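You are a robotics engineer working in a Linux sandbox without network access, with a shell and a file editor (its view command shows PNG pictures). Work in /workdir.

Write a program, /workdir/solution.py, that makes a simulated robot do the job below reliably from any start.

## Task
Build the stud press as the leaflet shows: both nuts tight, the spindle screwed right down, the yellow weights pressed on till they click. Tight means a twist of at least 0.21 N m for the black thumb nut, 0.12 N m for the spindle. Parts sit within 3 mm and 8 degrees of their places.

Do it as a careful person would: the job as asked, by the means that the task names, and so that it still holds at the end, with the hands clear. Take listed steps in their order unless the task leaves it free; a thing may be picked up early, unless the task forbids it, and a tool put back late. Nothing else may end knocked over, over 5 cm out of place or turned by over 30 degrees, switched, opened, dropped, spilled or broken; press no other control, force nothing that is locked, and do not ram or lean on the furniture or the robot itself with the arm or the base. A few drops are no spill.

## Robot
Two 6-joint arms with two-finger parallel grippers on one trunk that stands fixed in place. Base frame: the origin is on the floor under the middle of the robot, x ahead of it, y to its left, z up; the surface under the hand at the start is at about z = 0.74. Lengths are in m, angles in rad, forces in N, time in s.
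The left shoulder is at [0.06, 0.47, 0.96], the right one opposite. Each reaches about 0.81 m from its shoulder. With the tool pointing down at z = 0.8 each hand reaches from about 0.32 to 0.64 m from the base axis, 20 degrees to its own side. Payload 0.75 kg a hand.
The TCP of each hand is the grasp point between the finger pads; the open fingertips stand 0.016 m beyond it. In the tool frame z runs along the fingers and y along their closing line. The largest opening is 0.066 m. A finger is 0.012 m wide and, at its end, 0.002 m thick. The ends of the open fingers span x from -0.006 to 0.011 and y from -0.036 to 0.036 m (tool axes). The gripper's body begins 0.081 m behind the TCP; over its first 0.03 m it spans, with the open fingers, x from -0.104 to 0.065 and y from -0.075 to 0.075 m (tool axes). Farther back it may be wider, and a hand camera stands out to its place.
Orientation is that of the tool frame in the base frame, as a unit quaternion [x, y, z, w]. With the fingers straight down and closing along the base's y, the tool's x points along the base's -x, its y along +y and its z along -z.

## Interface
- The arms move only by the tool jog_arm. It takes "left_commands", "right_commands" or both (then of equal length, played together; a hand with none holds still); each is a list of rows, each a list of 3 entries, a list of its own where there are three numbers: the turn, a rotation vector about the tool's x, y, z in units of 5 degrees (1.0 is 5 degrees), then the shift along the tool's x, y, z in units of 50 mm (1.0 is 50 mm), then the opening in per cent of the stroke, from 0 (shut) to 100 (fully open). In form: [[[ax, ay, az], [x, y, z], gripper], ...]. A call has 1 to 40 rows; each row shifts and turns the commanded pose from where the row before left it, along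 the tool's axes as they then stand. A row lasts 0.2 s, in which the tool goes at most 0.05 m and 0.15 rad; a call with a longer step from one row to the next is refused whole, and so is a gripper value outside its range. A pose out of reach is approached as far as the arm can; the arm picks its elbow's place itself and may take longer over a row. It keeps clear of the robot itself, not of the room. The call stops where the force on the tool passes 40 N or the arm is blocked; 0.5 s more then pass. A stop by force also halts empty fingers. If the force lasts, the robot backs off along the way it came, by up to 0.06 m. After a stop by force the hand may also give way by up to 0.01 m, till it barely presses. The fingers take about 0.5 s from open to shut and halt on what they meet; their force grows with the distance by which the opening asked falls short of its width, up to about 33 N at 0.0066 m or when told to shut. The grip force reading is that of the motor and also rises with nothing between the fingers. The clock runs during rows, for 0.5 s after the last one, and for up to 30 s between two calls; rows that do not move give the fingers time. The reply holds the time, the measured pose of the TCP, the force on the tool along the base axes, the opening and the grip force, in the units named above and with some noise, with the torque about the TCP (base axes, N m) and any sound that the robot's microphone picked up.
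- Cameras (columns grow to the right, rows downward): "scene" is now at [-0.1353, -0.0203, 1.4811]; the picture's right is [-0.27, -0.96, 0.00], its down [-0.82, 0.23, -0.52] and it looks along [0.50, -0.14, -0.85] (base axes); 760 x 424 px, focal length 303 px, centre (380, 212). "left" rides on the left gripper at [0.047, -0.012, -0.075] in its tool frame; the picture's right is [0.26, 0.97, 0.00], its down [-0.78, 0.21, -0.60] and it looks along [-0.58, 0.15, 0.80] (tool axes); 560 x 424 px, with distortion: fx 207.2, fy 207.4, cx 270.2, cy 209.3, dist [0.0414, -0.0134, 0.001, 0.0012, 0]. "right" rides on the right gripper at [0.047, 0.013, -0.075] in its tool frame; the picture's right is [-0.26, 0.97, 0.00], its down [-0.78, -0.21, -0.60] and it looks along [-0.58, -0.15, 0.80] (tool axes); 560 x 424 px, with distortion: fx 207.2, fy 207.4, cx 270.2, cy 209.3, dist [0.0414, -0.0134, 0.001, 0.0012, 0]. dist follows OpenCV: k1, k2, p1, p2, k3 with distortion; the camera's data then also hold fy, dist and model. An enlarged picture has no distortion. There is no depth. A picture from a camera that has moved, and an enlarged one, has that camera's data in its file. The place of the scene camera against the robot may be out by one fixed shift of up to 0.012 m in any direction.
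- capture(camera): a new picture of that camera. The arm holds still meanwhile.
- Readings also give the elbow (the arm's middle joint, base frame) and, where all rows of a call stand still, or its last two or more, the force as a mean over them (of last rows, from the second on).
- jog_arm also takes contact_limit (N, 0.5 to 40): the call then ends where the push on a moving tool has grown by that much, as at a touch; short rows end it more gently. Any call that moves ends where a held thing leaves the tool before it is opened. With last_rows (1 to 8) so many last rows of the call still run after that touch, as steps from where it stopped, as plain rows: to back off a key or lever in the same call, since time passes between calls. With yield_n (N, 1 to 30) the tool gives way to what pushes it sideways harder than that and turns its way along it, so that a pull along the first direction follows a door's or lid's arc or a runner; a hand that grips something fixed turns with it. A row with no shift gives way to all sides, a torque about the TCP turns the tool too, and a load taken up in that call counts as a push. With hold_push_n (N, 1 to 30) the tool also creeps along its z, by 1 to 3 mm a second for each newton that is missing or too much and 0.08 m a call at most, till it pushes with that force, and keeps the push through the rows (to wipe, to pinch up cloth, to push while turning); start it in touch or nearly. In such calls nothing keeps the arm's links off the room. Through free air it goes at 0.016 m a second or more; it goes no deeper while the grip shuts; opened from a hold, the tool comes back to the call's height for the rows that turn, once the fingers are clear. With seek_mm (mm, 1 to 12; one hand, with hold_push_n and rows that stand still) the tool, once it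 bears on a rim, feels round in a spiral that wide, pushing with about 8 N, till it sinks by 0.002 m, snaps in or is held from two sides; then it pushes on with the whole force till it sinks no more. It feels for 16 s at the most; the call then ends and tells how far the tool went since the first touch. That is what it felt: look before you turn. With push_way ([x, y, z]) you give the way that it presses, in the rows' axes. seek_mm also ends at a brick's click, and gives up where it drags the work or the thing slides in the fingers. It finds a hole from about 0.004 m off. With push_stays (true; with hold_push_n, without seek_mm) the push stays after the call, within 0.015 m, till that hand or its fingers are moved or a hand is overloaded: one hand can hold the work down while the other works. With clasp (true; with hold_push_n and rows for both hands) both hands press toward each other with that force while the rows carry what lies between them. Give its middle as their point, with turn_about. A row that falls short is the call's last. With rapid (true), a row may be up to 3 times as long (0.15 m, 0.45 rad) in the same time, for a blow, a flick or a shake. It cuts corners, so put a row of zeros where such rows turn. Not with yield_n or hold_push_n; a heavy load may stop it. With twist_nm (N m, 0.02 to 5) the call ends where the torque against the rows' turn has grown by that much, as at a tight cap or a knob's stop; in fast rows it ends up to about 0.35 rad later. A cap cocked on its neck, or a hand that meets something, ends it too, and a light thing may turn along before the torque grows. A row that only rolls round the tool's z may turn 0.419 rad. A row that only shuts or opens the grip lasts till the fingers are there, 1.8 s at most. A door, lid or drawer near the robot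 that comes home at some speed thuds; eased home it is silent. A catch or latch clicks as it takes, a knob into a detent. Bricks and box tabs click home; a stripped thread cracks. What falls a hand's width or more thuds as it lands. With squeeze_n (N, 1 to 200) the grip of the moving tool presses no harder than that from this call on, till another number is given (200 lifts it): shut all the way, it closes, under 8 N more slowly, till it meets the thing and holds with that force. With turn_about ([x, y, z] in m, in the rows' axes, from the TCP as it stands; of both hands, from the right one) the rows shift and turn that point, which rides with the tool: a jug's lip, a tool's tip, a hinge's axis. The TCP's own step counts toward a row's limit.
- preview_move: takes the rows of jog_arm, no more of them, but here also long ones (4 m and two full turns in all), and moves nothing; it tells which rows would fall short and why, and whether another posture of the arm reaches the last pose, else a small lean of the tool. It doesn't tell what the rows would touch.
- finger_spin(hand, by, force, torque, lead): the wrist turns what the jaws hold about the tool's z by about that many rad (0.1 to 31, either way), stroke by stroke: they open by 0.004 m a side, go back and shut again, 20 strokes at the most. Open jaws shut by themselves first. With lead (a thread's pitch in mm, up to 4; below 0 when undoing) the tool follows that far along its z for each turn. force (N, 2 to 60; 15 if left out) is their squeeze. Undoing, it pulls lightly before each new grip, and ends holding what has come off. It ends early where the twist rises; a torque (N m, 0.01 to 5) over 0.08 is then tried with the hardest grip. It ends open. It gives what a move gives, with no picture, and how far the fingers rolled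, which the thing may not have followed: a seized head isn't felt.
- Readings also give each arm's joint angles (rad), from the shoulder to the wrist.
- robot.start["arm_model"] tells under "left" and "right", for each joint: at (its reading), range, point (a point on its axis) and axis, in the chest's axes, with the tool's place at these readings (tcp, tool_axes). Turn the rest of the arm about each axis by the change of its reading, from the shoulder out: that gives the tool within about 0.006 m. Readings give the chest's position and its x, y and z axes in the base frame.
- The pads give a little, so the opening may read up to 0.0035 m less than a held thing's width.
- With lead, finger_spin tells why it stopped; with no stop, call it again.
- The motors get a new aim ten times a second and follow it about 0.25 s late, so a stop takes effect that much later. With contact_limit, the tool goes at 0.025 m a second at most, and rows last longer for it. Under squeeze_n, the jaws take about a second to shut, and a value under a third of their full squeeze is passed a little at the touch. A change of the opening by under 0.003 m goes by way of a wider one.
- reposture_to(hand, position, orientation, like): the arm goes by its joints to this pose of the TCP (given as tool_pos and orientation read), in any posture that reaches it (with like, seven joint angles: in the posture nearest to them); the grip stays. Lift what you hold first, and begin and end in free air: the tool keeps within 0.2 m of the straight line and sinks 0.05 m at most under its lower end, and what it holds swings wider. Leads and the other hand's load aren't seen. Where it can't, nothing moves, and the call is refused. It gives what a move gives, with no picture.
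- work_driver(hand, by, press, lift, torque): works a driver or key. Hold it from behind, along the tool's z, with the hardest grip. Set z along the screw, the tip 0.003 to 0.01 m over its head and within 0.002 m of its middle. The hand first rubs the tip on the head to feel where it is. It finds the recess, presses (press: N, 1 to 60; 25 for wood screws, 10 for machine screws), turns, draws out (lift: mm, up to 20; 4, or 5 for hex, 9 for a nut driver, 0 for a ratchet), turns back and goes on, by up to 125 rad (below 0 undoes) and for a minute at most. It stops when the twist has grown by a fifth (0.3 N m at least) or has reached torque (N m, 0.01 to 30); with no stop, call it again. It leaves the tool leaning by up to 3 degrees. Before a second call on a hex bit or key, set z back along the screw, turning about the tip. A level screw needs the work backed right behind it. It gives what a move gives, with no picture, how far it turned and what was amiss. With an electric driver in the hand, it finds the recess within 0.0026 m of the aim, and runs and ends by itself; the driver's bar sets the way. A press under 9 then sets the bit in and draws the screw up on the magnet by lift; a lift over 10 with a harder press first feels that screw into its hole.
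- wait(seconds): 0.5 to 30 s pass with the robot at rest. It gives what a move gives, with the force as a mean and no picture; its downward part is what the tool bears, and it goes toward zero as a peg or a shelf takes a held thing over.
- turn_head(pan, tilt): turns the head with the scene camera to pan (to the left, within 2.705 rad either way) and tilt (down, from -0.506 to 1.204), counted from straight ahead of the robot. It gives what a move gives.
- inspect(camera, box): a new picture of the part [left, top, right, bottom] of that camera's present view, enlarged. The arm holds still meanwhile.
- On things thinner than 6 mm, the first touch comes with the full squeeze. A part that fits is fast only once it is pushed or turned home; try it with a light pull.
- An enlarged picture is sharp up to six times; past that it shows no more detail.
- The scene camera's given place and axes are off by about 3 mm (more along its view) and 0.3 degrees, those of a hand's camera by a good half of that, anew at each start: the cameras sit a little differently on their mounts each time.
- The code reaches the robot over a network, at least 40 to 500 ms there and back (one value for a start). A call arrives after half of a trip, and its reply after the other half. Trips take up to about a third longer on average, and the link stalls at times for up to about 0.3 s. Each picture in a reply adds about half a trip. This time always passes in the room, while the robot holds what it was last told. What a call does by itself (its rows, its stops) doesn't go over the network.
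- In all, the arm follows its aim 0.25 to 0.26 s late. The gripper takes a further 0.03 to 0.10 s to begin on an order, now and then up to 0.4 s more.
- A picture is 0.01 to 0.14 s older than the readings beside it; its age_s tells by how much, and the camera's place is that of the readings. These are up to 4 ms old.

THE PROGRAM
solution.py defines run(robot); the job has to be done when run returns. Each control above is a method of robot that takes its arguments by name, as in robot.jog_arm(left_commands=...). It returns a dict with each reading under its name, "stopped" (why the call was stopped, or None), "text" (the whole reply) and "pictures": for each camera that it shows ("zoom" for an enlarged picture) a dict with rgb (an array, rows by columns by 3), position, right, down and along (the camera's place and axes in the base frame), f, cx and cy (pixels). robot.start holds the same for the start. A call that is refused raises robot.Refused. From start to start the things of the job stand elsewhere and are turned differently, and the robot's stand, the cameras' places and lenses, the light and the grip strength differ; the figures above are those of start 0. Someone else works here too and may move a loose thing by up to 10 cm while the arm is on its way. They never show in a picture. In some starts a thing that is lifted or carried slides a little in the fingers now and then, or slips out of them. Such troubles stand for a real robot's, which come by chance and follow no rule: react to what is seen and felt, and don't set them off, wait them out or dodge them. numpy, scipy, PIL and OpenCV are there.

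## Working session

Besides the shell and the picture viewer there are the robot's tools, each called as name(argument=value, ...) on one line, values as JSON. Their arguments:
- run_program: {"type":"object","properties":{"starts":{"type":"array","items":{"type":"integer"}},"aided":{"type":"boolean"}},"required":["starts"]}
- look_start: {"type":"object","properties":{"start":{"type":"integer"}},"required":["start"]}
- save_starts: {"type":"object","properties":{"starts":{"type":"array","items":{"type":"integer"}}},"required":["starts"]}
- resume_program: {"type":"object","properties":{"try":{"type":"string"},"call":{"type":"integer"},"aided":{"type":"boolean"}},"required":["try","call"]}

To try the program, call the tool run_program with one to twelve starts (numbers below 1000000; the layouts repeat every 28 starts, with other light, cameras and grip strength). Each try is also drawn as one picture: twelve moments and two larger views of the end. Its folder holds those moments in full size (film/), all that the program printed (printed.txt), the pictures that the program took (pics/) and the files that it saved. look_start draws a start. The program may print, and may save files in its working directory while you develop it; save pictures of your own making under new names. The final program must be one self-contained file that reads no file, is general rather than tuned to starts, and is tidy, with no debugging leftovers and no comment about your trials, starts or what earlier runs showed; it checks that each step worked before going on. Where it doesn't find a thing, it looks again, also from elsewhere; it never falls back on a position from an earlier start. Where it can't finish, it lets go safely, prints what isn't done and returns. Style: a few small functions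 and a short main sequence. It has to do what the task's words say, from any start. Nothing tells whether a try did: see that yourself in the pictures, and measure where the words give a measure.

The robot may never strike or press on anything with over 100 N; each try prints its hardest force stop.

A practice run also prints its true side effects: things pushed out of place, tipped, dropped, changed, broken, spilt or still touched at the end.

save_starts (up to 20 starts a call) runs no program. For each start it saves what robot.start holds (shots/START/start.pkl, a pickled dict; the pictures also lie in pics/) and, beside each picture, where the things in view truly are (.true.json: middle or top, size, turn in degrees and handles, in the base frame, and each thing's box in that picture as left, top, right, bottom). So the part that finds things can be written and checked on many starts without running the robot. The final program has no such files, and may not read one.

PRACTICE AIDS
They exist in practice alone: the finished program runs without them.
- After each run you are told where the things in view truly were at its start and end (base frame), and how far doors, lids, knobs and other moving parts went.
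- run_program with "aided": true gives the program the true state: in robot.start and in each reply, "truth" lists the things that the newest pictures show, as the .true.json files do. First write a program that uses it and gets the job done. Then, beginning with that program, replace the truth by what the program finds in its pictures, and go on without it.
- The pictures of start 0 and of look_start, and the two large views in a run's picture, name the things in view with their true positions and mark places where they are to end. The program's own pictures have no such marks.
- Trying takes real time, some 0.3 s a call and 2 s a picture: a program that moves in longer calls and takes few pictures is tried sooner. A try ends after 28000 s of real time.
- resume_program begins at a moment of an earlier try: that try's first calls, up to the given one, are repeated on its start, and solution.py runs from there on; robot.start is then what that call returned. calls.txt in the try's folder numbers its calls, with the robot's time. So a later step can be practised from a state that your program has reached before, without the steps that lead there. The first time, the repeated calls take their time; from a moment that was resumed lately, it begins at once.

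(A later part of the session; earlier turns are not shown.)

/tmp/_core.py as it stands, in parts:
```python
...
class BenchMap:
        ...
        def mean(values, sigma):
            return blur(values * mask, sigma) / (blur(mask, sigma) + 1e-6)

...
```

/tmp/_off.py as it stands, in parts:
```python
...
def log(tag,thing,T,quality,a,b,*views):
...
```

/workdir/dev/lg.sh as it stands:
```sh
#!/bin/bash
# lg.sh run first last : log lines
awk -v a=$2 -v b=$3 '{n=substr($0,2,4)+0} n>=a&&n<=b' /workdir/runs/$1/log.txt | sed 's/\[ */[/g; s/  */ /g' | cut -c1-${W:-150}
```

```bash
cd /workdir && export SEED=1; (timeout 570 ./py dev/t_rand.py spindle:500 cross_bar:300 ram_plate:300 weight:250 > /tmp/ra.txt 2>&1 &  timeout 570 ./py dev/t_rand.py bush:300 spring:200 punch:300 fence:300 > /tmp/rb.txt 2>&1; wait); cat /tmp/ra.txt /tmp/rb.txt | cut -c1-150; W=170 dev/lg.sh 034_start21 790 1600 | grep -v -E "measure|check_load|align|find |sight" | cut -c1-190 | sed -n 1,110p
```

```text
spindle of 583 plain 500 cramped 0 snug 0 graze 0 none 0 105s
cross bar of 418 plain 300 cramped 0 snug 3 graze 0 none 0 20s
ram plate of 449 plain 300 cramped 0 snug 8 graze 0 none 0 23s
weight of 408 plain 249 cramped 0 snug 1 graze 0 none 0 92s
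bush of 519 plain 299 cramped 0 snug 1 graze 0 none 0 72s
spring of 333 plain 199 cramped 0 snug 1 graze 0 none 0 20s
punch of 604 plain 293 cramped 0 snug 6 graze 1 none 1 62s
      12 [521, 202] 170 lying 0.534 block 2
fence of 455 plain 294 cramped 0 snug 3 graze 1 none 2 38s
      1 [624, 52] -104  0.702 obstacle 27
      13 [663, -104] 129  0.706 obstacle 106
[792 1393] bed bed@[353, 3, 740] -91 lacks [] clutter 6
[792 1393] > do_step step7:punch
[792 1393] > pick L punch@[421, 204, 740] hold0~0w22
[818 1436] peck 30.0 True [-1.3 1.8 24.7] [1.1 1. -0.2] F [-3.1 5.2 -1.4] T [-70. -60. 30.] gap 21.0 
[819 1438] home 6.0 [-0.2 0.4 5.2] [0.2 -0.1 -0.4] F [5. -7. -1.9] T [-20. 50. -80.] gap 21.0 False
[824 1441] DONE step7:punch cpu 479 real 1741
[824 1441] > do_step step8:cross bar
[824 1441] > pick L cross bar@[441, 275, 740] hold0~0w32
[846 1465] peck 33.0 False [0.4 -1.5 32.9] [0.1 0. -0. ] F [-3.5 5.1 -0.2] T [-170. 0. 10.] gap 32.0 
[854 1470] peck 33.0 True [-0. -0.2 28.3] [0.7 0.6 0.1] F [-2.7 7.9 -5.2] T [-70. -20. -10.] gap 32.0 
[855 1472] home 0.0 [0.5 -1. 0.5] [0.1 -0.3 -0. ] F [3.7 -4.5 0.4] T [220. 100. -30.] gap 32.0 False
[860 1476] DONE step8:cross bar cpu 481 real 1796
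[860 1476] > do_step step9:washer
[860 1476] > pick R washer@[529, -397, 753] hold-15~0w22
[890 1528] peck 19.0 True [0.4 1.1 15.7] [0.4 0.4 0.1] F [0.1 1.3 2.4] T [-40. 60. -40.] gap 20.6 
[891 1530] home 8.0 [1. 0.9 7.6] [0.4 0.1 0.3] F [2. 2. 1.6] T [-10. 10. 30.] gap 20.6 False
[896 1533] TROUBLE do_step Trouble("the washer doesn't sit right")
[896 1533] > clear_hands
[902 1544] > survey
[909 1544] follow_bed bed [353.8 3. 740. ] lean 0.0 d [1.3 -1.9 0. ] [0. 0. -0.3] q 0.42
[909 1544] > look_round washer [block@[607, 167, 740] rest@[504, -409, 740] weight@[629, -460, 740]] [[0.4 0.1 0.9] [0.4 0.1 0.9]]
[920 1569] bed bed@[354, 3, 740] -91 lacks [] clutter 5
[920 1569] > do_step step9:washer
[920 1569] DONE step9:washer cpu 508 real 1923
[920 1569] > do_step step10:washer
[920 1569] > pick R washer@[478, -421, 753] hold0~0w22
[945 1620] peck 19.0 True [0.9 0.3 13.4] [-0.5 0.2 0.1] F [-1.2 -0.3 1.7] T [50. 40. -10.] gap 20.2 
[946 1622] home 8.0 [0.6 -0.1 6.6] [-0.1 -0.1 0. ] F [3.3 5.9 -0.2] T [-60. 30. -10.] gap 20.2 False
[951 1626] DONE step10:washer cpu 527 real 2004
[951 1626] > do_step step11:nut
[951 1626] > pick R nut@[439, -299, 740] hold-15~0w28
[978 1656] peck 14.5 True [-0. -0.1 11.6] [-0.4 -0.1 0.1] F [-1.7 -2.2 1.9] T [-10. 60. -20.] gap 26.5 
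[979 1657] home 7.7 [0. 0.3 5.6] [-0. -0. 0.1] F [3.7 7.7 0.4] T [-100. 30. 50.] gap 26.5 False
[984 1661] > screw_down nut@[354, 61, 887]
[988 1675] height 7.5 yaw -30
[999 1691] stroke 0.1 {'hold_push_n': 3} False rolled 5.57 grip 23 F [-0.4 2.8 2.7] T [200. 40. 30.] gap 27.2 
[1001 1691] height 6.7 yaw 11
[1012 1714] stroke 0.1 {'hold_push_n': 3} False rolled 5.77 grip 23 F [-1.9 2.8 5.8] T [20. 170. 90.] gap 26.1 
[1014 1714] height 5.6 yaw 40
[1026 1734] stroke 0.1 {} False rolled 5.75 grip 23 F [-0.8 1. 0.5] T [-60. 80. 100.] gap 26.4 
[1028 1734] height 4.5 yaw 70
[1038 1754] stroke 0.1 {} False rolled 5.77 grip 23 F [0.1 0.1 0.4] T [-70. 40. 60.] gap 26.5 
[1040 1754] height 3.1 yaw -80
[1051 1773] stroke 0.1 {} False rolled 5.75 grip 23 F [-0.7 0.7 1. ] T [-110. 90. 50.] gap 26.3 
[1053 1773] height 2.0 yaw -50
[1063 1790] stroke 0.1 {} False rolled 5.78 grip 23 F [2.8 -3. -4.6] T [-80. -10. 80.] gap 26.2 
[1065 1790] height 0.9 yaw -20
[1074 1806] stroke 0.1 {} True rolled 4.00 grip 23 F [-0.4 1.4 -0.8] T [-90. -70. -240.] gap 26.5 stopped in row 16 (left hand): the torque grew by the amount asked; the 
[1076 1806] height -0.2 yaw -69
[1076 1806] > tighten L nut@[357, 61, 879]
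[1085 1819] stroke 0.3 {} False rolled 0.44 grip 23 F [-0.2 0.5 0.6] T [-110. -40. 270.] gap 26.4 
[1087 1819] height 0.7 yaw 85
[1097 1832] stroke 0.3 {} False rolled 0.43 grip 23 F [2.9 -6.5 -0.1] T [-30. -10. 230.] gap 25.7 
[1099 1832] height 0.8 yaw 60
[1108 1845] stroke 0.3 {} False rolled 0.43 grip 23 F [0.7 -2.2 0.5] T [-70. -110. 360.] gap 26.7 
[1110 1845] height 1.5 yaw 36
[1120 1858] stroke 0.27 {} False rolled 0.44 grip 23 F [2.4 -8.2 -4.3] T [-120. 50. 270.] gap 25.4 
[1122 1858] height 1.0 yaw 10
[1131 1871] stroke 0.27 {} False rolled 0.45 grip 23 F [1.6 -3.5 0.3] T [-170. -70. 90.] gap 26.3 
[1133 1871] height 0.9 yaw -15
[1141 1882] stroke 0.27 {} False rolled 0.43 grip 23 F [1.3 -1.1 3.5] T [80. 70. 280.] gap 26.3 
[1143 1882] height 0.5 yaw -40
[1152 1895] stroke 0.25 {} False rolled 0.46 grip 23 F [3.6 -8.2 -0.9] T [-100. -80. -10.] gap 24.5 
[1154 1895] height 1.1 yaw -66
[1162 1905] stroke 0.25 {} True rolled 0.06 grip 23 F [-0.6 -0.4 -1.8] T [-100. 10. -20.] gap 26.6 stopped in row 3 (left hand): the torque grew by the amount asked; the 
[1164 1905] height 0.4 yaw -70
[1164 1905] TROUBLE tighten Trouble("the nut doesn't get tight")
[1164 1905] > clear_hands
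[1170 1918] > survey
[1177 1918] follow_bed bed [353.4 3.1 740. ] lean 0.0 d [0.6 0.5 0. ] [0. 0. -0.1] q 0.44
[1177 1918] bed bed@[353, 3, 740] -91 lacks [] clutter 5
[1177 1918] > do_step step11:nut
[1177 1918] > screw_down nut@[356, 60, 880]
[1180 1932] height 0.0 yaw -70
[1190 1942] stroke 0.1 {} True rolled 0.09 grip 23 F [5.3 -7. -0.5] T [-20. 120. -320.] gap 25.3 stopped in row 2 (left hand): the torque grew by the amount asked; the co
[1192 1942] height 0.1 yaw -75
[1192 1942] > tighten L nut@[355, 61, 880]
[1200 1953] stroke 0.3 {} False rolled 0.44 grip 22 F [-0.7 -0.6 0. ] T [-30. -50. 410.] gap 26.4 
[1202 1953] height 1.0 yaw 80
[1211 1965] stroke 0.3 {} False rolled 0.45 grip 23 F [2.1 -0.9 -0.4] T [40. -30. 130.] gap 26.4 
[1213 1965] height 1.1 yaw 55
[1223 1978] stroke 0.3 {} False rolled 0.43 grip 23 F [1.5 -6.6 -2.4] T [-70. -60. 260.] gap 25.8 
[1225 1978] height 0.7 yaw 30
[1235 1990] stroke 0.27 {} False rolled 0.43 grip 23 F [0.6 -3.3 -0.7] T [-140. -40. 480.] gap 25.5 
[1237 1990] height 1.4 yaw 5
[1247 2004] stroke 0.27 {} False rolled 0.44 grip 23 F [1.3 -6.4 -3.3] T [-180. -50. 310.] gap 26.1 
[1249 2004] height 0.7 yaw -20
[1261 2016] stroke 0.27 {} True rolled 0.11 grip 23 F [-1.1 0.4 -0.4] T [-30. 50. -40.] gap 26.5 stopped in row 4 (left hand): the torque grew by the amount asked; the co
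[1263 2016] height 0.3 yaw -27
[1274 2030] stroke 0.25 {} False rolled 0.44 grip 23 F [2.7 -6.4 -1.2] T [-90. 40. 320.] gap 26.0 
[1276 2030] height 0.7 yaw -52
[1285 2043] stroke 0.25 {} False rolled 0.44 grip 23 F [3.2 -7.7 -0.3] T [-40. -40. 180.] gap 26.3 
[1287 2043] height 0.1 yaw -77
[1287 2043] TROUBLE tighten Trouble("the nut doesn't get tight")
[1287 2043] > clear_hands
[1293 2056] > survey
[1300 2056] follow_bed bed [353.4 3.2 740. ] lean 0.0 d [0.4 0. 0. ] [0. 0. -0.3] q 0.42
[1300 2056] bed bed@[353, 3, 740] -91 lacks [] clutter 5
[1300 2056] > do_step step11:nut
[1300 2056] > screw_down nut@[355, 61, 880]
[1303 2069] height -0.4 yaw -77
[1315 2081] stroke 0.1 {} True rolled 0.47 grip 23 F [1.5 -1. -0.2] T [-80. -70. -120.] gap 26.5 stopped in row 3 (left hand): the torque grew by the amount asked; the co
[1317 2081] height 0.8 yaw 76
[1317 2081] > tighten L nut@[356, 60, 880]
[1326 2093] stroke 0.3 {} False rolled 0.44 grip 22 F [0.3 -3.9 0.5] T [-120. -110. 430.] gap 25.3 
[1328 2093] height 0.9 yaw 50
[1337 2105] stroke 0.3 {} False rolled 0.44 grip 23 F [3.8 -6.8 -2.2] T [-60. -70. 270.] gap 26.3 
[1339 2105] height 1.2 yaw 25
[1348 2116] stroke 0.3 {} True rolled 0.17 grip 23 F [-0.3 -1.2 -0.2] T [-70. 60. -50.] gap 26.2 stopped in row 5 (left hand): the torque grew by the amount asked; the co
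[1350 2116] height 0.6 yaw 15
```

```bash
cd /workdir && cat src/l_screw.py; W=170 dev/lg.sh 034_start21 1350 1583 | grep -E "stroke|tighten|DONE" | cut -c1-150 | head -30
```

```text
# ---------------------------------------------------------------- screwing down

ROLL, LIFT = 2.9, 0.02
TWISTS = {"nut": (0.3, 0.3, 0.3, 0.27, 0.27, 0.27, 0.25, 0.25), "spindle": (0.17,) * 5}


def stroke_start(arm, thing):
    """The readings at which the hand grips a threaded part from above with the most roll ahead of it."""
    postures = [arm.posture(T @ holds(thing.kind)[0].grip) for T in turns(thing.kind, thing.T)]
    found = min((q for q in postures if q is not None and arm.wound(q) > -ROLL), key=arm.wound, default=None)
    if found is None:
        raise Trouble(f"the {arm.name} hand can't turn the {thing.kind}")
    return found


def height_of(cell, arm, thing):
    """Measures a threaded part; gives its height over its seat."""
    if not measure(cell, arm, thing, spreads(1, 3, 0, 8 * (thing.kind not in ROUND))):
        if thing.T[2, 3] > thing.fitted.place(cell)[2, 3] + thing.fitted.thread - 2 * MM:
            thing.fitted, thing.doubted = None, True
        raise Trouble(f"the {thing.kind} isn't where it was")
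    return thing.T[2, 3] - thing.fitted.place(cell)[2, 3]


def stroke(arm, thing, most, rate, twist, **options):
    """From just above, grips a threaded part, turns it on and lets go; says whether that twist was reached.

    With hold_push_n the part is first pressed onto its thread.
    """
    hold, start = holds(thing.kind)[0], stroke_start(arm, thing)
    T = arm.tool_at(start)
    arm.settle(arm.drawn_in(pose(T[:3, 3] + EZ * (LIFT + 2 * MM), arm.tool[:3, :3])), 6, 3.5, 5, 3)
    arm.roll(arm.wound(start) - arm.wound())
    arm.settle(raised(T, LIFT - 2 * MM), 2.5, 5, 3, 2)
    arm.move(T, stride=0.008)
    arm.settle(T, 1, 1.8, 1.5, 4)
    if arm.tool[2, 3] > T[2, 3] + 5 * MM:
        raise Trouble(f"the fingers don't get down round the {thing.kind}")
    arm.grip(0)
    arm.stand(1)
    if abs(arm.gap - hold.width) > 4 * MM:
        raise Trouble(f"the fingers missed the {thing.kind}")
    if options:
        arm.stand(8, **options)
    before = arm.tool
    arm.roll(min(most, ROLL - arm.wound()), rate, twist_nm=twist, **options)
    reached = "torque" in (arm.reply["stopped"] or "")
    thing.T = raised(thing.T, arm.tool[2, 3] - before[2, 3]) @ turned(EZ, heading(arm.tool) - heading(before))
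    arm.grip(hold.opening)
    arm.move(arm.drawn_in(raised(arm.tool, LIFT + 2 * MM + (thing.T @ hold.grip)[2, 3] - arm.tool[2, 3])), stride=0.01)
    return reached


def run_down(cell, arm, thing):
    """Turns a threaded part in long strokes until it meets its seat."""
    height = height_of(cell, arm, thing)
    for _ in range(16):
        push = {"hold_push_n": 3} if height > thing.fitted.thread - 1.5 * MM else {}
        met = stroke(arm, thing, 2 * ROLL if thing.kind in ROUND else np.pi, 0.3, 0.1, **push)
        height = height_of(cell, arm, thing)
        if met and height < 3 * MM:
            return
    raise Trouble(f"the {thing.kind} doesn't screw down")


def tighten(cell, arm, thing):
    """Short, slow strokes until the twist has been felt twice."""
    felt = 0
    for twist in TWISTS[thing.kind]:
        felt += stroke(arm, thing, 0.45, 0.05, twist)
        height_of(cell, arm, thing)
        if felt == 2:
            return
    raise Trouble(f"the {thing.kind} doesn't get tight")


def line_up(cell, arm, spindle):
    """Tightens the spindle a little more if that brings its handle into line with the cross bar."""
    for _ in range(2):
        short = wrapped(heading(spindle.T) - heading(cell.bed.T), np.pi)
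        if 3 * DEG < short < 25 * DEG:
            stroke(arm, spindle, short + 0.08, 0.05, 0.33)
            height_of(cell, arm, spindle)


def screw_down(cell, thing):
    hold = holds(thing.kind)[0]
    arm = min(cell.arms, key=lambda arm: arm.stretch(raised(thing.T @ hold.grip, LIFT)))
    arm.opening = hold.opening
    travel(cell, arm, raised(arm.tool_at(stroke_start(arm, thing)), LIFT))
    run_down(cell, arm, thing)
    tighten(cell, arm, thing)
    if thing.kind == "spindle":
        line_up(cell, arm, thing)
    thing.T = upright(*thing.fitted.place(cell)[:3, 3], heading(thing.T))
[1359 2128] stroke 0.27 {} False rolled 0.44 grip 23 F [-0.6 -2.3 0.2] T [-160. -40. 430.] gap 25.3 
[1370 2141] stroke 0.27 {} False rolled 0.43 grip 23 F [0.8 -3.2 -1.7] T [-150. -40. 240.] gap 26.1 
[1381 2151] stroke 0.27 {} True rolled 0.15 grip 23 F [-0.8 0.3 0.6] T [-90. 70. -60.] gap 26.4 stopped in row 5 (left hand): the torque grew by the a
[1383 2151] DONE step11:nut cpu 560 real 2849
[1429 2218] stroke 0.1 {'hold_push_n': 3} False rolled 5.56 grip 23 F [-1.5 -0.2 7.1] T [-60. -10. 60.] gap 27.0 
[1442 2239] stroke 0.1 {'hold_push_n': 3} False rolled 5.77 grip 23 F [-0.8 -0.8 2.4] T [-70. -130. 70.] gap 26.8 
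[1455 2256] stroke 0.1 {} False rolled 5.76 grip 23 F [0.4 -0.3 1. ] T [-90. -90. 60.] gap 26.9 
[1468 2274] stroke 0.1 {} False rolled 5.77 grip 23 F [2.8 3.7 -0.3] T [10. 100. 60.] gap 26.6 
[1479 2293] stroke 0.1 {} False rolled 5.76 grip 23 F [0.4 -0.7 -4.8] T [90. -120. 120.] gap 27.1 
[1490 2312] stroke 0.1 {} False rolled 5.75 grip 23 F [2.4 3. -3.3] T [10. 50. 60.] gap 26.9 
[1501 2328] stroke 0.1 {} True rolled 3.45 grip 22 F [-4.9 -5.3 5.1] T [110. -40. -300.] gap 25.5 stopped in row 14 (right hand): the torque grew by t
[1503 2328] > tighten R nut@[349, -54, 880]
[1515 2345] stroke 0.3 {} False rolled 0.43 grip 22 F [4.2 2.6 -0.7] T [-40. -40. 110.] gap 26.7 
[1525 2358] stroke 0.3 {} False rolled 0.44 grip 23 F [5.9 5.3 -0.7] T [-20. -90. 230.] gap 26.2 
[1536 2371] stroke 0.3 {} False rolled 0.44 grip 23 F [4.7 5.1 -0.2] T [20. -10. 190.] gap 27.0 
[1546 2382] stroke 0.27 {} False rolled 0.44 grip 23 F [1.9 1.5 1.9] T [-50. -20. 320.] gap 26.8 
[1559 2395] stroke 0.27 {} True rolled 0.20 grip 23 F [0.4 1.4 -0.2] T [-30. 50. -20.] gap 26.2 stopped in row 6 (right hand): the torque grew by the 
[1570 2407] stroke 0.27 {} False rolled 0.44 grip 23 F [3.5 1.5 -0.1] T [30. -20. 300.] gap 26.1 
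[1581 2419] stroke 0.25 {} True rolled 0.31 grip 23 F [0.3 0.4 0.6] T [40. 60. -110.] gap 26.1 stopped in row 8 (right hand): the torque grew by the a
[1583 2419] DONE step12:nut cpu 573 real 3275
```

```bash
cd /workdir && cat > dev/t_tight.py <<'E'
import glob,re,sys
for d in sorted(glob.glob('runs/%s_start*'%sys.argv[1]),key=lambda d:int(d.split('start')[1])):
    out=''; on=False
    for l in open(d+'/log.txt'):
        if '> tighten' in l: on=True; out+=' | '+l.split('tighten')[1].strip()[:5]
        elif on and 'stroke' in l:
            m=re.search(r'stroke ([\d.]+) .*? (True|False) rolled (-?[\d.]+) grip (\d+).* T \[\s*(\S+)\s+(\S+)\s+(\S+)\s*\]',l); out+=f" {m[1][1:]}{'+' if m[2]=='True' else '-'}{m[3][1:]}({float(m[7]):.0f})"
        elif 'DONE' in l or 'TROUBLE' in l: on=False
    print(d[5:],out)
E
python3 dev/t_tight.py 033; python3 dev/t_tight.py 034
```

```text
033_start1  | L nut .3-.44(150) .3-.43(380) .3+.09(-80) .27+.02(-80) | R nut .3+.16(-120) .3+.33(-70) | L spi .17+.35(-210) .17+.22(-260) .33-.19(230) .33-.19(250)
033_start4  | L nut .3-.43(270) .3+.16(-90) .3-.44(170) .27+.08(-130) | R nut .3-.44(250) .3+.13(-60) .3-.43(350) .27+.08(-130) | R spi .17+.39(-240) .17+.21(-230) .33-.35(330) .33-.25(310)
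033_start6  | L nut .3+.39(-180) .3+.31(-190) | R nut .3+.41(-280) .3+.04(-280) | L spi .17+.43(-160) .17+.03(-280)
033_start12  | R nut .3+.25(-70) .3+.26(-120) | L nut .3-.43(270) .3+.22(-100) .3+.22(-30) | R spi .17-.44(250) .17+.20(-220) .17+.21(-220)
033_start14  | L nut .3-.43(280) .3+.13(-60) .3+.03(-200) | R nut .3+.32(-230) .3+.25(-250) | R spi .17-.44(340) .17+.04(-280) .17+.03(-290)
033_start15  | L nut .3+.24(-150) .3-.44(280) .3+.12(-90) | R nut .3-.43(430) .3+.08(-60) .3+.32(-190) | R spi .17+.29(-290) .17+.21(-250) .33-.19(260) .33-.20(250)
033_start16  | R nut .3-.43(390) .3+.05(-160) .3-.43(310) .27+.14(-80) | R nut .3-.43(350) .3+.32(-140) .3+.10(-160) | R spi .17+.35(-240) .17+.23(-90) .33-.16(210) .33-.17(220)
033_start17 
034_start18  | R nut .3-.44(340) .3+.31(-170) .3+.27(-140) | L nut .3+.12(-90) .3+.25(-290) | R spi .17+.21(-220) .17+.20(-260)
034_start19  | L nut .3-.45(160) .3+.26(-80) .3+.33(-140) | R nut .3-.44(320) .3+.33(-200) .3+.05(-110) | R spi .17+.23(-80) .17+.04(-260)
034_start20 
034_start21  | L nut .3-.44(270) .3-.43(230) .3-.43(360) .27-.44(270) .27-.45(90) .27-.43(280) .25-.46(-10) .25+.06(-20) | L nut .3-.44(410) .3-.45(130) .3-.43(260) .27-.43(480) .27-.44(310) .27+.11(-40) .25-.44(320) .25-.44(180) | L nut .3-.44(430) .3-.44(270) .3+.17(-50) .27-.44(430) .27-.43(240) .27+.15(-60) | R nut .3-.43(110) .3-.44(230) .3-.44(190) .27-.44(320) .27+.20(-20) .27-.44(300) .25+.31(-110)
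034_start22 
034_start23  | L nut .3+.43(-90) .3+.31(-90) | L nut .3-.43(380) .3+.28(-120) .3-.44(340) .27+.40(-140) | L spi .17+.07(-240) .17+.38(-200)
034_start24  | L nut .3+.22(-90) .3-.44(310) .3+.42(0) | R nut .3-.43(300) .3+.36(-90) .3-.44(140) .27+.35(-110) | R spi .17+.32(-140) .17+.21(-190) .33-.28(280) .33-.25(270)
034_start25 
```

```bash
cd /workdir && cat > dev/t_gripf.py <<'E'
import glob,pickle,numpy as np
for d in sorted(glob.glob('runs/03[0-4]_start*'),key=lambda d:int(d.split('start')[1])):
    try: P=pickle.load(open(d+'/plays.pkl','rb'))
    except Exception: continue
    out=d[5:]
    for a in ('left','right'):
        g=[float(p['grip']) for p in P if p['arm']==a and p['opening']==0 and 0.024<p['gap']<0.029]
        t=[p['T'][2] for p in P if p['arm']==a and 'twist_nm' in p['o'] and p['o']['twist_nm']>0.22 and p['ok'] and p['gap']>0.023]
        out+=f' | {a[0]} grip {np.median(g):.1f}' if g else ' | -'
        if t: out+=f' slipT {np.mean(t):.2f} n{len(t)}'
    print(out)
E
python3 dev/t_gripf.py
```

```text
031_start0 | l grip 32.9 | r grip 33.0
030_start0 | - | r grip 33.0
033_start1 | l grip 33.0 slipT 0.27 n2 | r grip 33.0
031_start1 | l grip 33.0 | r grip 33.0
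030_start1 | l grip 33.0 | -
032_start1 | l grip 33.0 | r grip 33.0
031_start2 | l grip 27.1 slipT 0.34 n1 | r grip 27.1
031_start3 | - | r grip 32.0
032_start3 | l grip 32.0 slipT 0.33 n2 | r grip 32.0
033_start4 | l grip 22.0 slipT 0.22 n2 | r grip 22.0 slipT 0.30 n2
030_start4 | l grip 22.0 | r grip 22.1
032_start4 | l grip 22.0 slipT 0.35 n2 | r grip 22.0
031_start5 | l grip 33.1 | r grip 33.0 slipT 0.38 n1
030_start6 | l grip 33.0 | r grip 33.0
032_start6 | - | -
033_start6 | l grip 33.0 | r grip 33.0
031_start7 | l grip 28.1 | r grip 28.0
032_start8 | l grip 32.0 slipT 0.33 n2 | r grip 32.0
030_start8 | l grip 32.0 slipT 0.29 n2 | r grip 32.1 slipT 0.43 n1
030_start9 | l grip 33.0 | r grip 33.0
032_start10 | l grip 32.9 | r grip 33.0
031_start10 | l grip 33.1 | r grip 33.0
030_start11 | l grip 33.0 slipT 0.31 n1 | r grip 33.0
032_start12 | l grip 26.0 slipT 0.32 n1 | r grip 26.1 slipT 0.22 n1
031_start12 | - | r grip 26.1
033_start12 | l grip 25.9 slipT 0.27 n1 | r grip 26.0
030_start13 | l grip 21.9 | r grip 22.0 slipT 0.36 n1
032_start13 | l grip 22.0 slipT 0.26 n4 | r grip 22.0 slipT 0.18 n2
033_start14 | l grip 33.1 slipT 0.28 n1 | r grip 33.0
033_start15 | l grip 32.9 slipT 0.28 n1 | r grip 33.0 slipT 0.43 n1
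033_start16 | l grip 30.1 | r grip 30.0 slipT 0.35 n3
033_start17 | l grip 27.3 | r grip 27.1
034_start18 | l grip 33.0 | r grip 33.0 slipT 0.34 n1
034_start19 | l grip 30.0 slipT 0.16 n1 | r grip 30.0 slipT 0.32 n1
034_start20 | - | r grip 29.1
034_start21 | l grip 23.0 slipT 0.28 n18 | r grip 23.0 slipT 0.23 n5
034_start22 | - | -
034_start23 | l grip 31.0 slipT 0.36 n2 | r grip 31.0
034_start24 | l grip 25.0 slipT 0.31 n1 | r grip 25.0 slipT 0.22 n2
034_start25 | l grip 33.0 | r grip 33.0
```

```bash
cd /workdir && W=170 dev/lg.sh 034_start21 886 921 | cut -c1-170 | head -22; grep -n "spindle doesn't go on" runs/034_start23/log.txt | head -2;  grep -E "peck 32|pick . spindle|check_load spindle|sight cross|set_down" runs/034_start23/log.txt | tail -52 | cut -c1-135
```

```text
[890 1528] peck 19.0 True [0.4 1.1 15.7] [0.4 0.4 0.1] F [0.1 1.3 2.4] T [-40. 60. -40.] gap 20.6 
[891 1530] home 8.0 [1. 0.9 7.6] [0.4 0.1 0.3] F [2. 2. 1.6] T [-10. 10. 30.] gap 20.6 False
[896 1533] align bed [352.5 5. 740.2] lean 1.1 d [-0.1 1.3 0.2] [1. 0.3 0.2] q 0.45
[896 1533] measure washer [354.3 63.4 873.8] lean 6.2 d [0.7 1.7 -1.2] [3.7 -5. 0. ] q 0.61
[896 1533] TROUBLE do_step Trouble("the washer doesn't sit right")
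[896 1533] > clear_hands
[902 1544] > survey
[909 1544] follow_bed bed [353.8 3. 740. ] lean 0.0 d [1.3 -1.9 0. ] [0. 0. -0.3] q 0.42
[909 1544] find bed 0.14 (array([720.5, 28.7, 740. ]), 0)
[909 1544] > look_round washer [block@[607, 167, 740] rest@[504, -409, 740] weight@[629, -460, 740]] [[0.4 0.1 0.9] [0.4 0.1 0.9]]
[911 1555] find washer hand 0.24 (array([355. , 60.8, 876.8]), 0)
[912 1555] find washer hand 0.24 (array([355.5, 60.6, 875.8]), 0)
[914 1558] find washer hand 0.27 (array([355.1, 60.7, 875.1]), 0)
[915 1558] find washer hand 0.25 (array([355.5, 60.8, 875.6]), 0)
[917 1566] find washer hand 0.15 (array([685.6, 351.6, 740. ]), 0)
[919 1569] find washer hand 0.53 (array([354.7, 60.8, 876.6]), 0)
[920 1569] find washer hand 0.57 (array([354.9, 60.4, 876.5]), 0)
[920 1569] bed bed@[354, 3, 740] -91 lacks [] clutter 5
[920 1569] > do_step step9:washer
[920 1569] DONE step9:washer cpu 508 real 1923
[920 1569] > do_step step10:washer
[920 1569] > pick R washer@[478, -421, 753] hold0~0w22
375:[1090   1474] TROUBLE do_step Trouble("the spindle doesn't go on")
[ 963   1392]     check_load spindle [310.5  26.2 883.7] lean 0.3 d [ 0.1  0.8 -0.2] [ 0.7 -0.1 -0.2] q 0.53
[ 964   1392]     sight cross bar [311.1  26.2 861. ] lean 0.0 d [-0.8 -0.1  0. ] [ 0.   0.  -0.1] q 0.43
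[ 974   1400]    peck 32.0 False [-0.8 -1.7 32.5] [ 0.   0.6 -0.6] F [-3.2  4.7  7.3] T [ 90. 130. -10.] gap 10.7 
[ 977   1401]     check_load spindle [311.1  26.8 881.9] lean 0.4 d [ 0.1  0.8 -0.2] [ 0.7 -0.1 -0.2] q 0.52
[ 978   1401]     sight cross bar [313.   25.6 861. ] lean 0.0 d [ 0.8 -0.1  0. ] [ 0.   0.  -0.1] q 0.54
[ 982   1405]    peck 32.0 False [ 0.5 -2.  30. ] [-0.4 -0.3  0.4] F [-2.1  1.9  2.5] T [-100.  100.  -60.] gap 10.7 
[ 985   1406]     check_load spindle [312.6  26.5 883.1] lean 0.3 d [ 0.1  0.9 -0.1] [ 0.7 -0.1 -0.3] q 0.54
[ 986   1406]     sight cross bar [311.7  26.1 861. ] lean 0.0 d [ 0.8 -0.1  0. ] [ 0.   0.  -0.1] q 0.44
[ 989   1408]     check_load spindle [309.8  27.1 888.9] lean 0.3 d [ 0.1  0.8 -0.1] [ 0.7 -0.1 -0.3] q 0.53
[ 990   1408]     sight cross bar [311.9  25.8 861. ] lean 0.0 d [ 0.4 -0.2  0. ] [ 0.  0. -0.] q 0.54
[ 999   1416]    peck 32.0 False [ 1.3 -1.  31.7] [ 0.   0.1 -0.6] F [-2.3  4.4  5.7] T [ 90. -40.  10.] gap 10.7 
[1002   1417]     check_load spindle [311.   25.7 882.5] lean 0.4 d [ 0.   0.8 -0.1] [ 0.7 -0.1 -0.3] q 0.52
[1003   1417]     sight cross bar [311.8  25.7 861. ] lean 0.0 d [ 0.4 -0.1  0. ] [ 0.  0. -0.] q 0.60
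[1009   1423]    peck 32.0 False [ 1.2 -1.1 32.1] [ 0.8 -0.   0.2] F [-3.2  4.2  6.1] T [ 90. -30.  20.] gap 10.7 
[1012   1424]     check_load spindle [312.6  25.9 883.2] lean 0.2 d [ 0.1  0.9 -0.1] [ 0.8 -0.1 -0.3] q 0.54
[1013   1424]     sight cross bar [311.6  25.7 861. ] lean 0.0 d [ 0.4 -0.1  0. ] [ 0.  0. -0.] q 0.53
[1024   1433]    peck 32.0 False [-0.  -1.4 31.9] [ 0.2  0.3 -0.5] F [-3.   3.6  7.4] T [ 70. 120. -50.] gap 10.7 
[1027   1434]     check_load spindle [310.9  25.5 882. ] lean 0.1 d [ 0.1  0.9 -0.1] [ 0.8 -0.1 -0.3] q 0.53
[1028   1434]     sight cross bar [311.1  26.  861. ] lean 0.0 d [ 0.4 -0.1  0. ] [ 0.  0. -0.] q 0.44
[1033   1439]    peck 32.0 False [ 0.2 -0.3 29.5] [-0.2  0.8 -0. ] F [-1.   2.8  4.1] T [-160.  -60.   20.] gap 10.7 
[1036   1440]     check_load spindle [310.2  26.2 881.7] lean 0.1 d [ 0.1  0.7 -0.1] [ 0.6 -0.1 -0.4] q 0.52
[1037   1440]     sight cross bar [312.2  25.4 861. ] lean 0.0 d [ 0.4 -0.1  0. ] [0. 0. 0.] q 0.60
[1040   1442]     check_load spindle [309.9  27.5 888.5] lean 0.4 d [ 0.1  0.8 -0.1] [ 0.6 -0.1 -0.4] q 0.53
[1041   1442]     sight cross bar [311.8  25.7 861. ] lean 0.0 d [ 0.3 -0.2  0. ] [ 0.  0. -0.] q 0.53
[1053   1452]    peck 32.0 False [-0.4 -1.5 31.5] [-0.3  0.3 -0.2] F [-2.5  3.7  5.5] T [ 70. 100. -90.] gap 10.7 
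[1056   1453]     check_load spindle [308.9  26.5 884.3] lean 0.5 d [ 0.1  0.8 -0.1] [ 0.7 -0.1 -0.4] q 0.52
[1057   1453]     sight cross bar [311.5  26.  861. ] lean 0.0 d [ 0.3 -0.2  0. ] [ 0.  0. -0.] q 0.47
[1063   1459]    peck 32.0 False [ 0.7  0.1 29.7] [0.2 0.  0.3] F [-2.   4.4  3.9] T [-30.   0.   0.] gap 10.7 
[1066   1460]     check_load spindle [311.2  26.9 883.7] lean 0.4 d [ 0.1  0.9 -0.1] [ 0.8 -0.1 -0.4] q 0.54
[1067   1460]     sight cross bar [312.1  25.3 861. ] lean 0.0 d [ 0.3 -0.2  0. ] [0. 0. 0.] q 0.63
[1078   1469]    peck 32.0 False [-0.6 -0.8 32. ] [ 0.5  0.6 -0.4] F [-3.7  3.2  6.1] T [  0. 180. -20.] gap 10.7 
[1081   1470]     check_load spindle [311.3  25.1 884.4] lean 0.5 d [ 0.1  0.8 -0.1] [ 0.7 -0.1 -0.4] q 0.54
[1082   1470]     sight cross bar [311.8  25.7 861. ] lean 0.0 d [ 0.3 -0.2  0. ] [ 0.  0. -0.] q 0.52
[1086   1474]    peck 32.0 False [ 1.5 -1.3 32.2] [-0.4  0.1  0.1] F [-1.4  3.6  5.7] T [ 50. -50.  60.] gap 10.7 
[1089   1474]     check_load spindle [310.7  26.3 881.5] lean 0.5 d [ 0.1  0.8 -0.1] [ 0.7 -0.2 -0.4] q 0.54
[1090   1474]     sight cross bar [312.2  25.8 861.1] lean 0.0 d [ 0.3 -0.2  0.1] [0. 0. 0.] q 0.54
[1091   1476] > set_down L
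[1093   1476]     check_load spindle [310.2  26.  881.4] lean 0.4 d [ 0.2  0.7 -0.3] [ 0.7 -0.3 -0.3] q 0.53
[1096   1487]     check_load spindle [377.1 157.7 780.7] lean 89.7 d [-0.   0.1  0.7] [ 0.4 -0.6  0.1] q 0.50
[1113   1501] > pick L spindle@[379, 155, 750]/89 hold52~0w12
[1131   1530]     check_load spindle [307.4  29.4 881.5] lean 0.9 d [-0.1 -0.   0.1] [-0.   0.2 -0.2] q 0.60
[1132   1530]     sight cross bar [310.7  25.5 861.1] lean 0.0 d [-0.9 -0.2  0.1] [0. 0. 0.] q 0.54
[1136   1534]    peck 32.0 False [ 0.  -0.9 31.9] [-0.6  0.6 -0.4] F [-3.3  3.8  6.4] T [90. 60. 40.] gap 10.7 
[1139   1535]     check_load spindle [311.4  25.7 884. ] lean 0.1 d [-0.  -0.1  0.1] [-0.1 -0.  -0.2] q 0.59
[1140   1535]     sight cross bar [311.3  26.1 861. ] lean 0.0 d [-0.8  0.1  0. ] [0.  0.  1.2] q 0.43
[1151   1544]    peck 32.0 False [ 0. -1. 32.] [-0.4  0.4 -0.5] F [-3.3  5.   6.7] T [130.   0.  30.] gap 10.7 
[1154   1545]     check_load spindle [311.5  27.3 882.5] lean 0.3 d [-0.   0.   0.1] [ 0.2  0.  -0. ] q 0.60
[1155   1545]     sight cross bar [311.7  25.7 861.1] lean 0.0 d [-0.9  0.1  0.1] [ 0.   0.  -0.4] q 0.62
[1163   1552]    peck 32.0 False [-0.3 -1.3 31.7] [ 0.  -0.2  0.2] F [-3.8  4.2  6.5] T [ 20. 140. -20.] gap 10.7 
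[1166   1553]     check_load spindle [310.2  24.9 884.1] lean 0.2 d [0.  0.  0.1] [ 0.2 -0.   0. ] q 0.60
[1167   1553]     sight cross bar [311.4  25.7 861. ] lean 0.0 d [-0.8  0.1  0. ] [0.  0.  0.2] q 0.42
[1177   1562]    peck 32.0 True [ 0.6 -1.1 28.6] [ 0.1 -0.2 -0.1] F [-1.3  1.6  2.5] T [-130.   20.  -10.] gap 10.7 
```

```bash
cd /workdir && cat > dev/t_pecks.py <<'E'
import glob,re,sys
gate=sys.argv[1]
for r in sys.argv[2:]:
  for d in sorted(glob.glob('runs/%s_start*'%r),key=lambda d:int(d.split('start')[1])):
    out=''; last=False
    for l in open(d+'/log.txt'):
        m=re.search(r'peck %s (True|False) \[\s*(\S+)\s+(\S+)\s+(\S+)\s*\].* F \[\s*\S+\s+\S+\s+(\S+)\s*\]'%gate,l)
        if m: out+=f" {float(m[4]):.1f}{'+' if m[1]=='True' else ''}({float(m[2]):.1f},{float(m[3]):.1f};{float(m[5]):.0f})"; last=True
        elif last and ' home ' in l: out+=' home '+re.search(r'\[\s*\S+\s+\S+\s+(\S+)\s*\]',l[14:])[1]
        elif last and ' height ' in l: out+=' h '+l.split()[-3]; last=False
    if out: print(d[5:],out)
E
python3 dev/t_pecks.py 32.0 032 033 034
```

```text
032_start1  29.9(-0.1,-0.2;3) 30.5(-0.3,-0.4;4) 30.5(-0.6,0.8;4) 30.9(-0.2,-0.6;4) 30.5(-0.1,-0.2;2) 30.6(0.1,-1.5;2) 30.6(-0.5,-2.0;2) 30.7(0.4,-0.5;3) 30.7(-0.0,-0.6;2) 30.8(0.4,0.4;4) 31.0(-0.3,-0.8;5) 30.7(-1.3,-0.4;3) 31.3(0.4,-0.4;5) 31.8(0.5,0.1;3) 31.6(0.8,-0.0;5) 32.1(1.1,0.1;6) 31.6(0.4,0.1;4) 31.5(0.6,-0.3;3) 32.0(0.5,-1.3;5) 31.6(0.4,-0.5;4) 31.9(-0.1,0.1;5) 32.1(0.7,-0.4;6) 32.4(0.4,-0.8;5) 32.2(0.8,-0.1;5) 32.5(1.5,-0.4;4) 32.5(0.4,0.0;4) 32.6(1.0,-0.5;4) 32.6(0.6,-0.4;3) 32.3(0.9,0.2;4) 32.3(1.2,-0.3;5) 32.5(1.8,-0.8;4) 30.8(-1.8,-1.4;2) 32.3(0.1,-0.0;4) 32.7(0.8,-0.6;6) 32.7(0.8,-0.4;6) 32.6(0.8,0.3;5) 33.2(1.2,-0.9;6) 32.5(0.2,-0.5;4) 33.0(0.0,-0.0;6) 32.9(1.2,-0.3;4) 32.5(0.5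,0.0;5) 32.5(0.2,-0.7;5) 32.6(0.3,0.2;6) 32.5(0.1,0.3;5) 32.4(0.6,-0.1;6) 30.6(-1.1,-0.4;4) 30.5(-2.1,-1.3;3) 32.5(1.0,-0.8;6) 33.0(1.5,-0.6;6) 32.6(1.2,-1.4;6) 32.6(1.1,-0.5;5) 32.7(1.0,-0.2;4) 32.8(0.9,0.2;7) 32.3(-0.5,-0.4;4) 32.7(0.1,-0.8;4) 30.7(-1.6,-1.2;2) 32.2(0.5,-0.1;5) 30.3(-0.6,-1.6;2) 32.6(0.6,-0.5;4) 32.6(0.2,-0.4;3)
032_start3  28.9+(-0.4,-1.1;2) home 28.2 h 28.8
032_start8  27.2+(-0.2,-0.1;-2) home 25.7 h 27.5
032_start10  30.6(0.5,-1.3;-1) 28.2+(0.1,-0.5;-0) home 27.9 h 27.8
032_start12  32.3(0.6,-0.4;3) 33.1(0.4,-0.1;4) 32.4(0.7,-0.5;4) 32.3(1.2,-0.3;4) 32.1(1.4,-0.2;3) 32.6(0.9,-0.8;4) 31.8(1.1,-1.1;3) 32.4(0.6,-0.5;4) 31.7(-0.5,-0.3;2) 31.7(-0.4,0.3;3) 32.5(0.9,0.3;4) 32.4(0.3,-0.1;3) 30.4(-0.0,-0.7;3) 31.1(0.6,-0.2;3) 31.6(0.6,-0.3;4) 31.4(0.5,0.1;4) 31.7(-0.4,-0.0;2) 32.1(0.3,-0.9;4) 32.1(0.4,0.5;2) 31.7(1.1,0.0;4) 32.2(0.5,0.4;4) 31.2(0.6,0.6;2) 31.5(0.6,-0.4;2) 31.3(0.6,0.7;3) 32.3(-0.2,-0.2;4) 32.1(0.6,1.0;4) 32.2(0.5,-0.2;4) 32.5(0.9,-0.6;4) 32.3(1.2,-1.2;3) 32.9(0.2,0.3;4) 32.6(-0.1,-0.1;4) 30.4(-1.8,-1.6;2) 32.1(0.9,0.0;4) 30.2(-1.3,-1.6;1) 32.4(0.8,0.1;4) 32.0(0.5,-0.8;3) 30.6(0.4,-1.2;4) 30.9(1.4,-1.3;3) 31.4(0.4,0.5;3) 31.5(1.0,0.0;2) 31.6(0.7,0.1;2) 32.3(0.6,-0.8;3) 32.0(0.7,0.1;4) 32.2(0.6,-0.3;3) 31.6(1.3,-0.7;3) 32.2(0.9,-1.2;4) 31.6(1.6,0.2;3) 32.9(1.6,-0.3;4) 28.7+(-0.3,0.6;1) home 25.5 h 27.9
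032_start13  28.4+(-1.5,1.9;-2) home 28.3 h 28.0
033_start1  29.4(0.7,-0.1;1) 26.5+(1.1,-0.4;-1) home 26.5 h 28.2
033_start4  26.3+(0.2,0.6;-2) home 26.2 h 27.9
033_start6  31.4(-0.1,-0.7;6) 32.0(-0.2,-0.7;4) 31.8(-0.1,-0.9;4) 27.9+(-1.2,-0.3;0) home 26.7 h 27.5
033_start12  29.2+(0.6,-1.5;0) home 28.2 h 27.6
033_start14  27.9+(-2.2,0.8;1) home 27.8 h 27.6
033_start15  31.5(0.1,0.3;2) 31.4(-0.6,-0.5;3) 31.8(0.7,-0.9;3) 31.4(0.2,-0.5;2) 31.2(0.0,-0.1;4) 31.2(-0.1,-0.4;5) 31.3(-0.3,-0.2;6) 31.0(0.1,-0.8;4) 31.7(-0.2,-0.7;3) 29.5(-0.5,-0.4;2) 31.1(0.5,-1.0;2) 31.8(0.1,-0.7;2) 32.0(-0.4,-0.1;4) 27.6+(1.4,1.0;2) home 27.6 h 28.6
033_start16  28.2+(0.1,-0.5;-0) home 26.5 h 27.8
034_start18  28.3+(-0.3,0.9;1) home 28.2 h 28.1
034_start19  28.7+(-0.1,0.6;1) home 26.9 h 28.8
034_start23  31.5(-0.2,-1.2;5) 31.9(1.1,-0.6;6) 32.5(-0.8,-1.7;7) 30.0(0.5,-2.0;2) 31.7(1.3,-1.0;6) 32.1(1.2,-1.1;6) 31.9(-0.0,-1.4;7) 29.5(0.2,-0.3;4) 31.5(-0.4,-1.5;6) 29.7(0.7,0.1;4) 32.0(-0.6,-0.8;6) 32.2(1.5,-1.3;6) 31.9(0.0,-0.9;6) 32.0(0.0,-1.0;7) 31.7(-0.3,-1.3;6) 28.6+(0.6,-1.1;2) home 27.9 h 28.7
034_start24  29.2+(-1.2,0.3;-1) home 25.8 h 28.8
```

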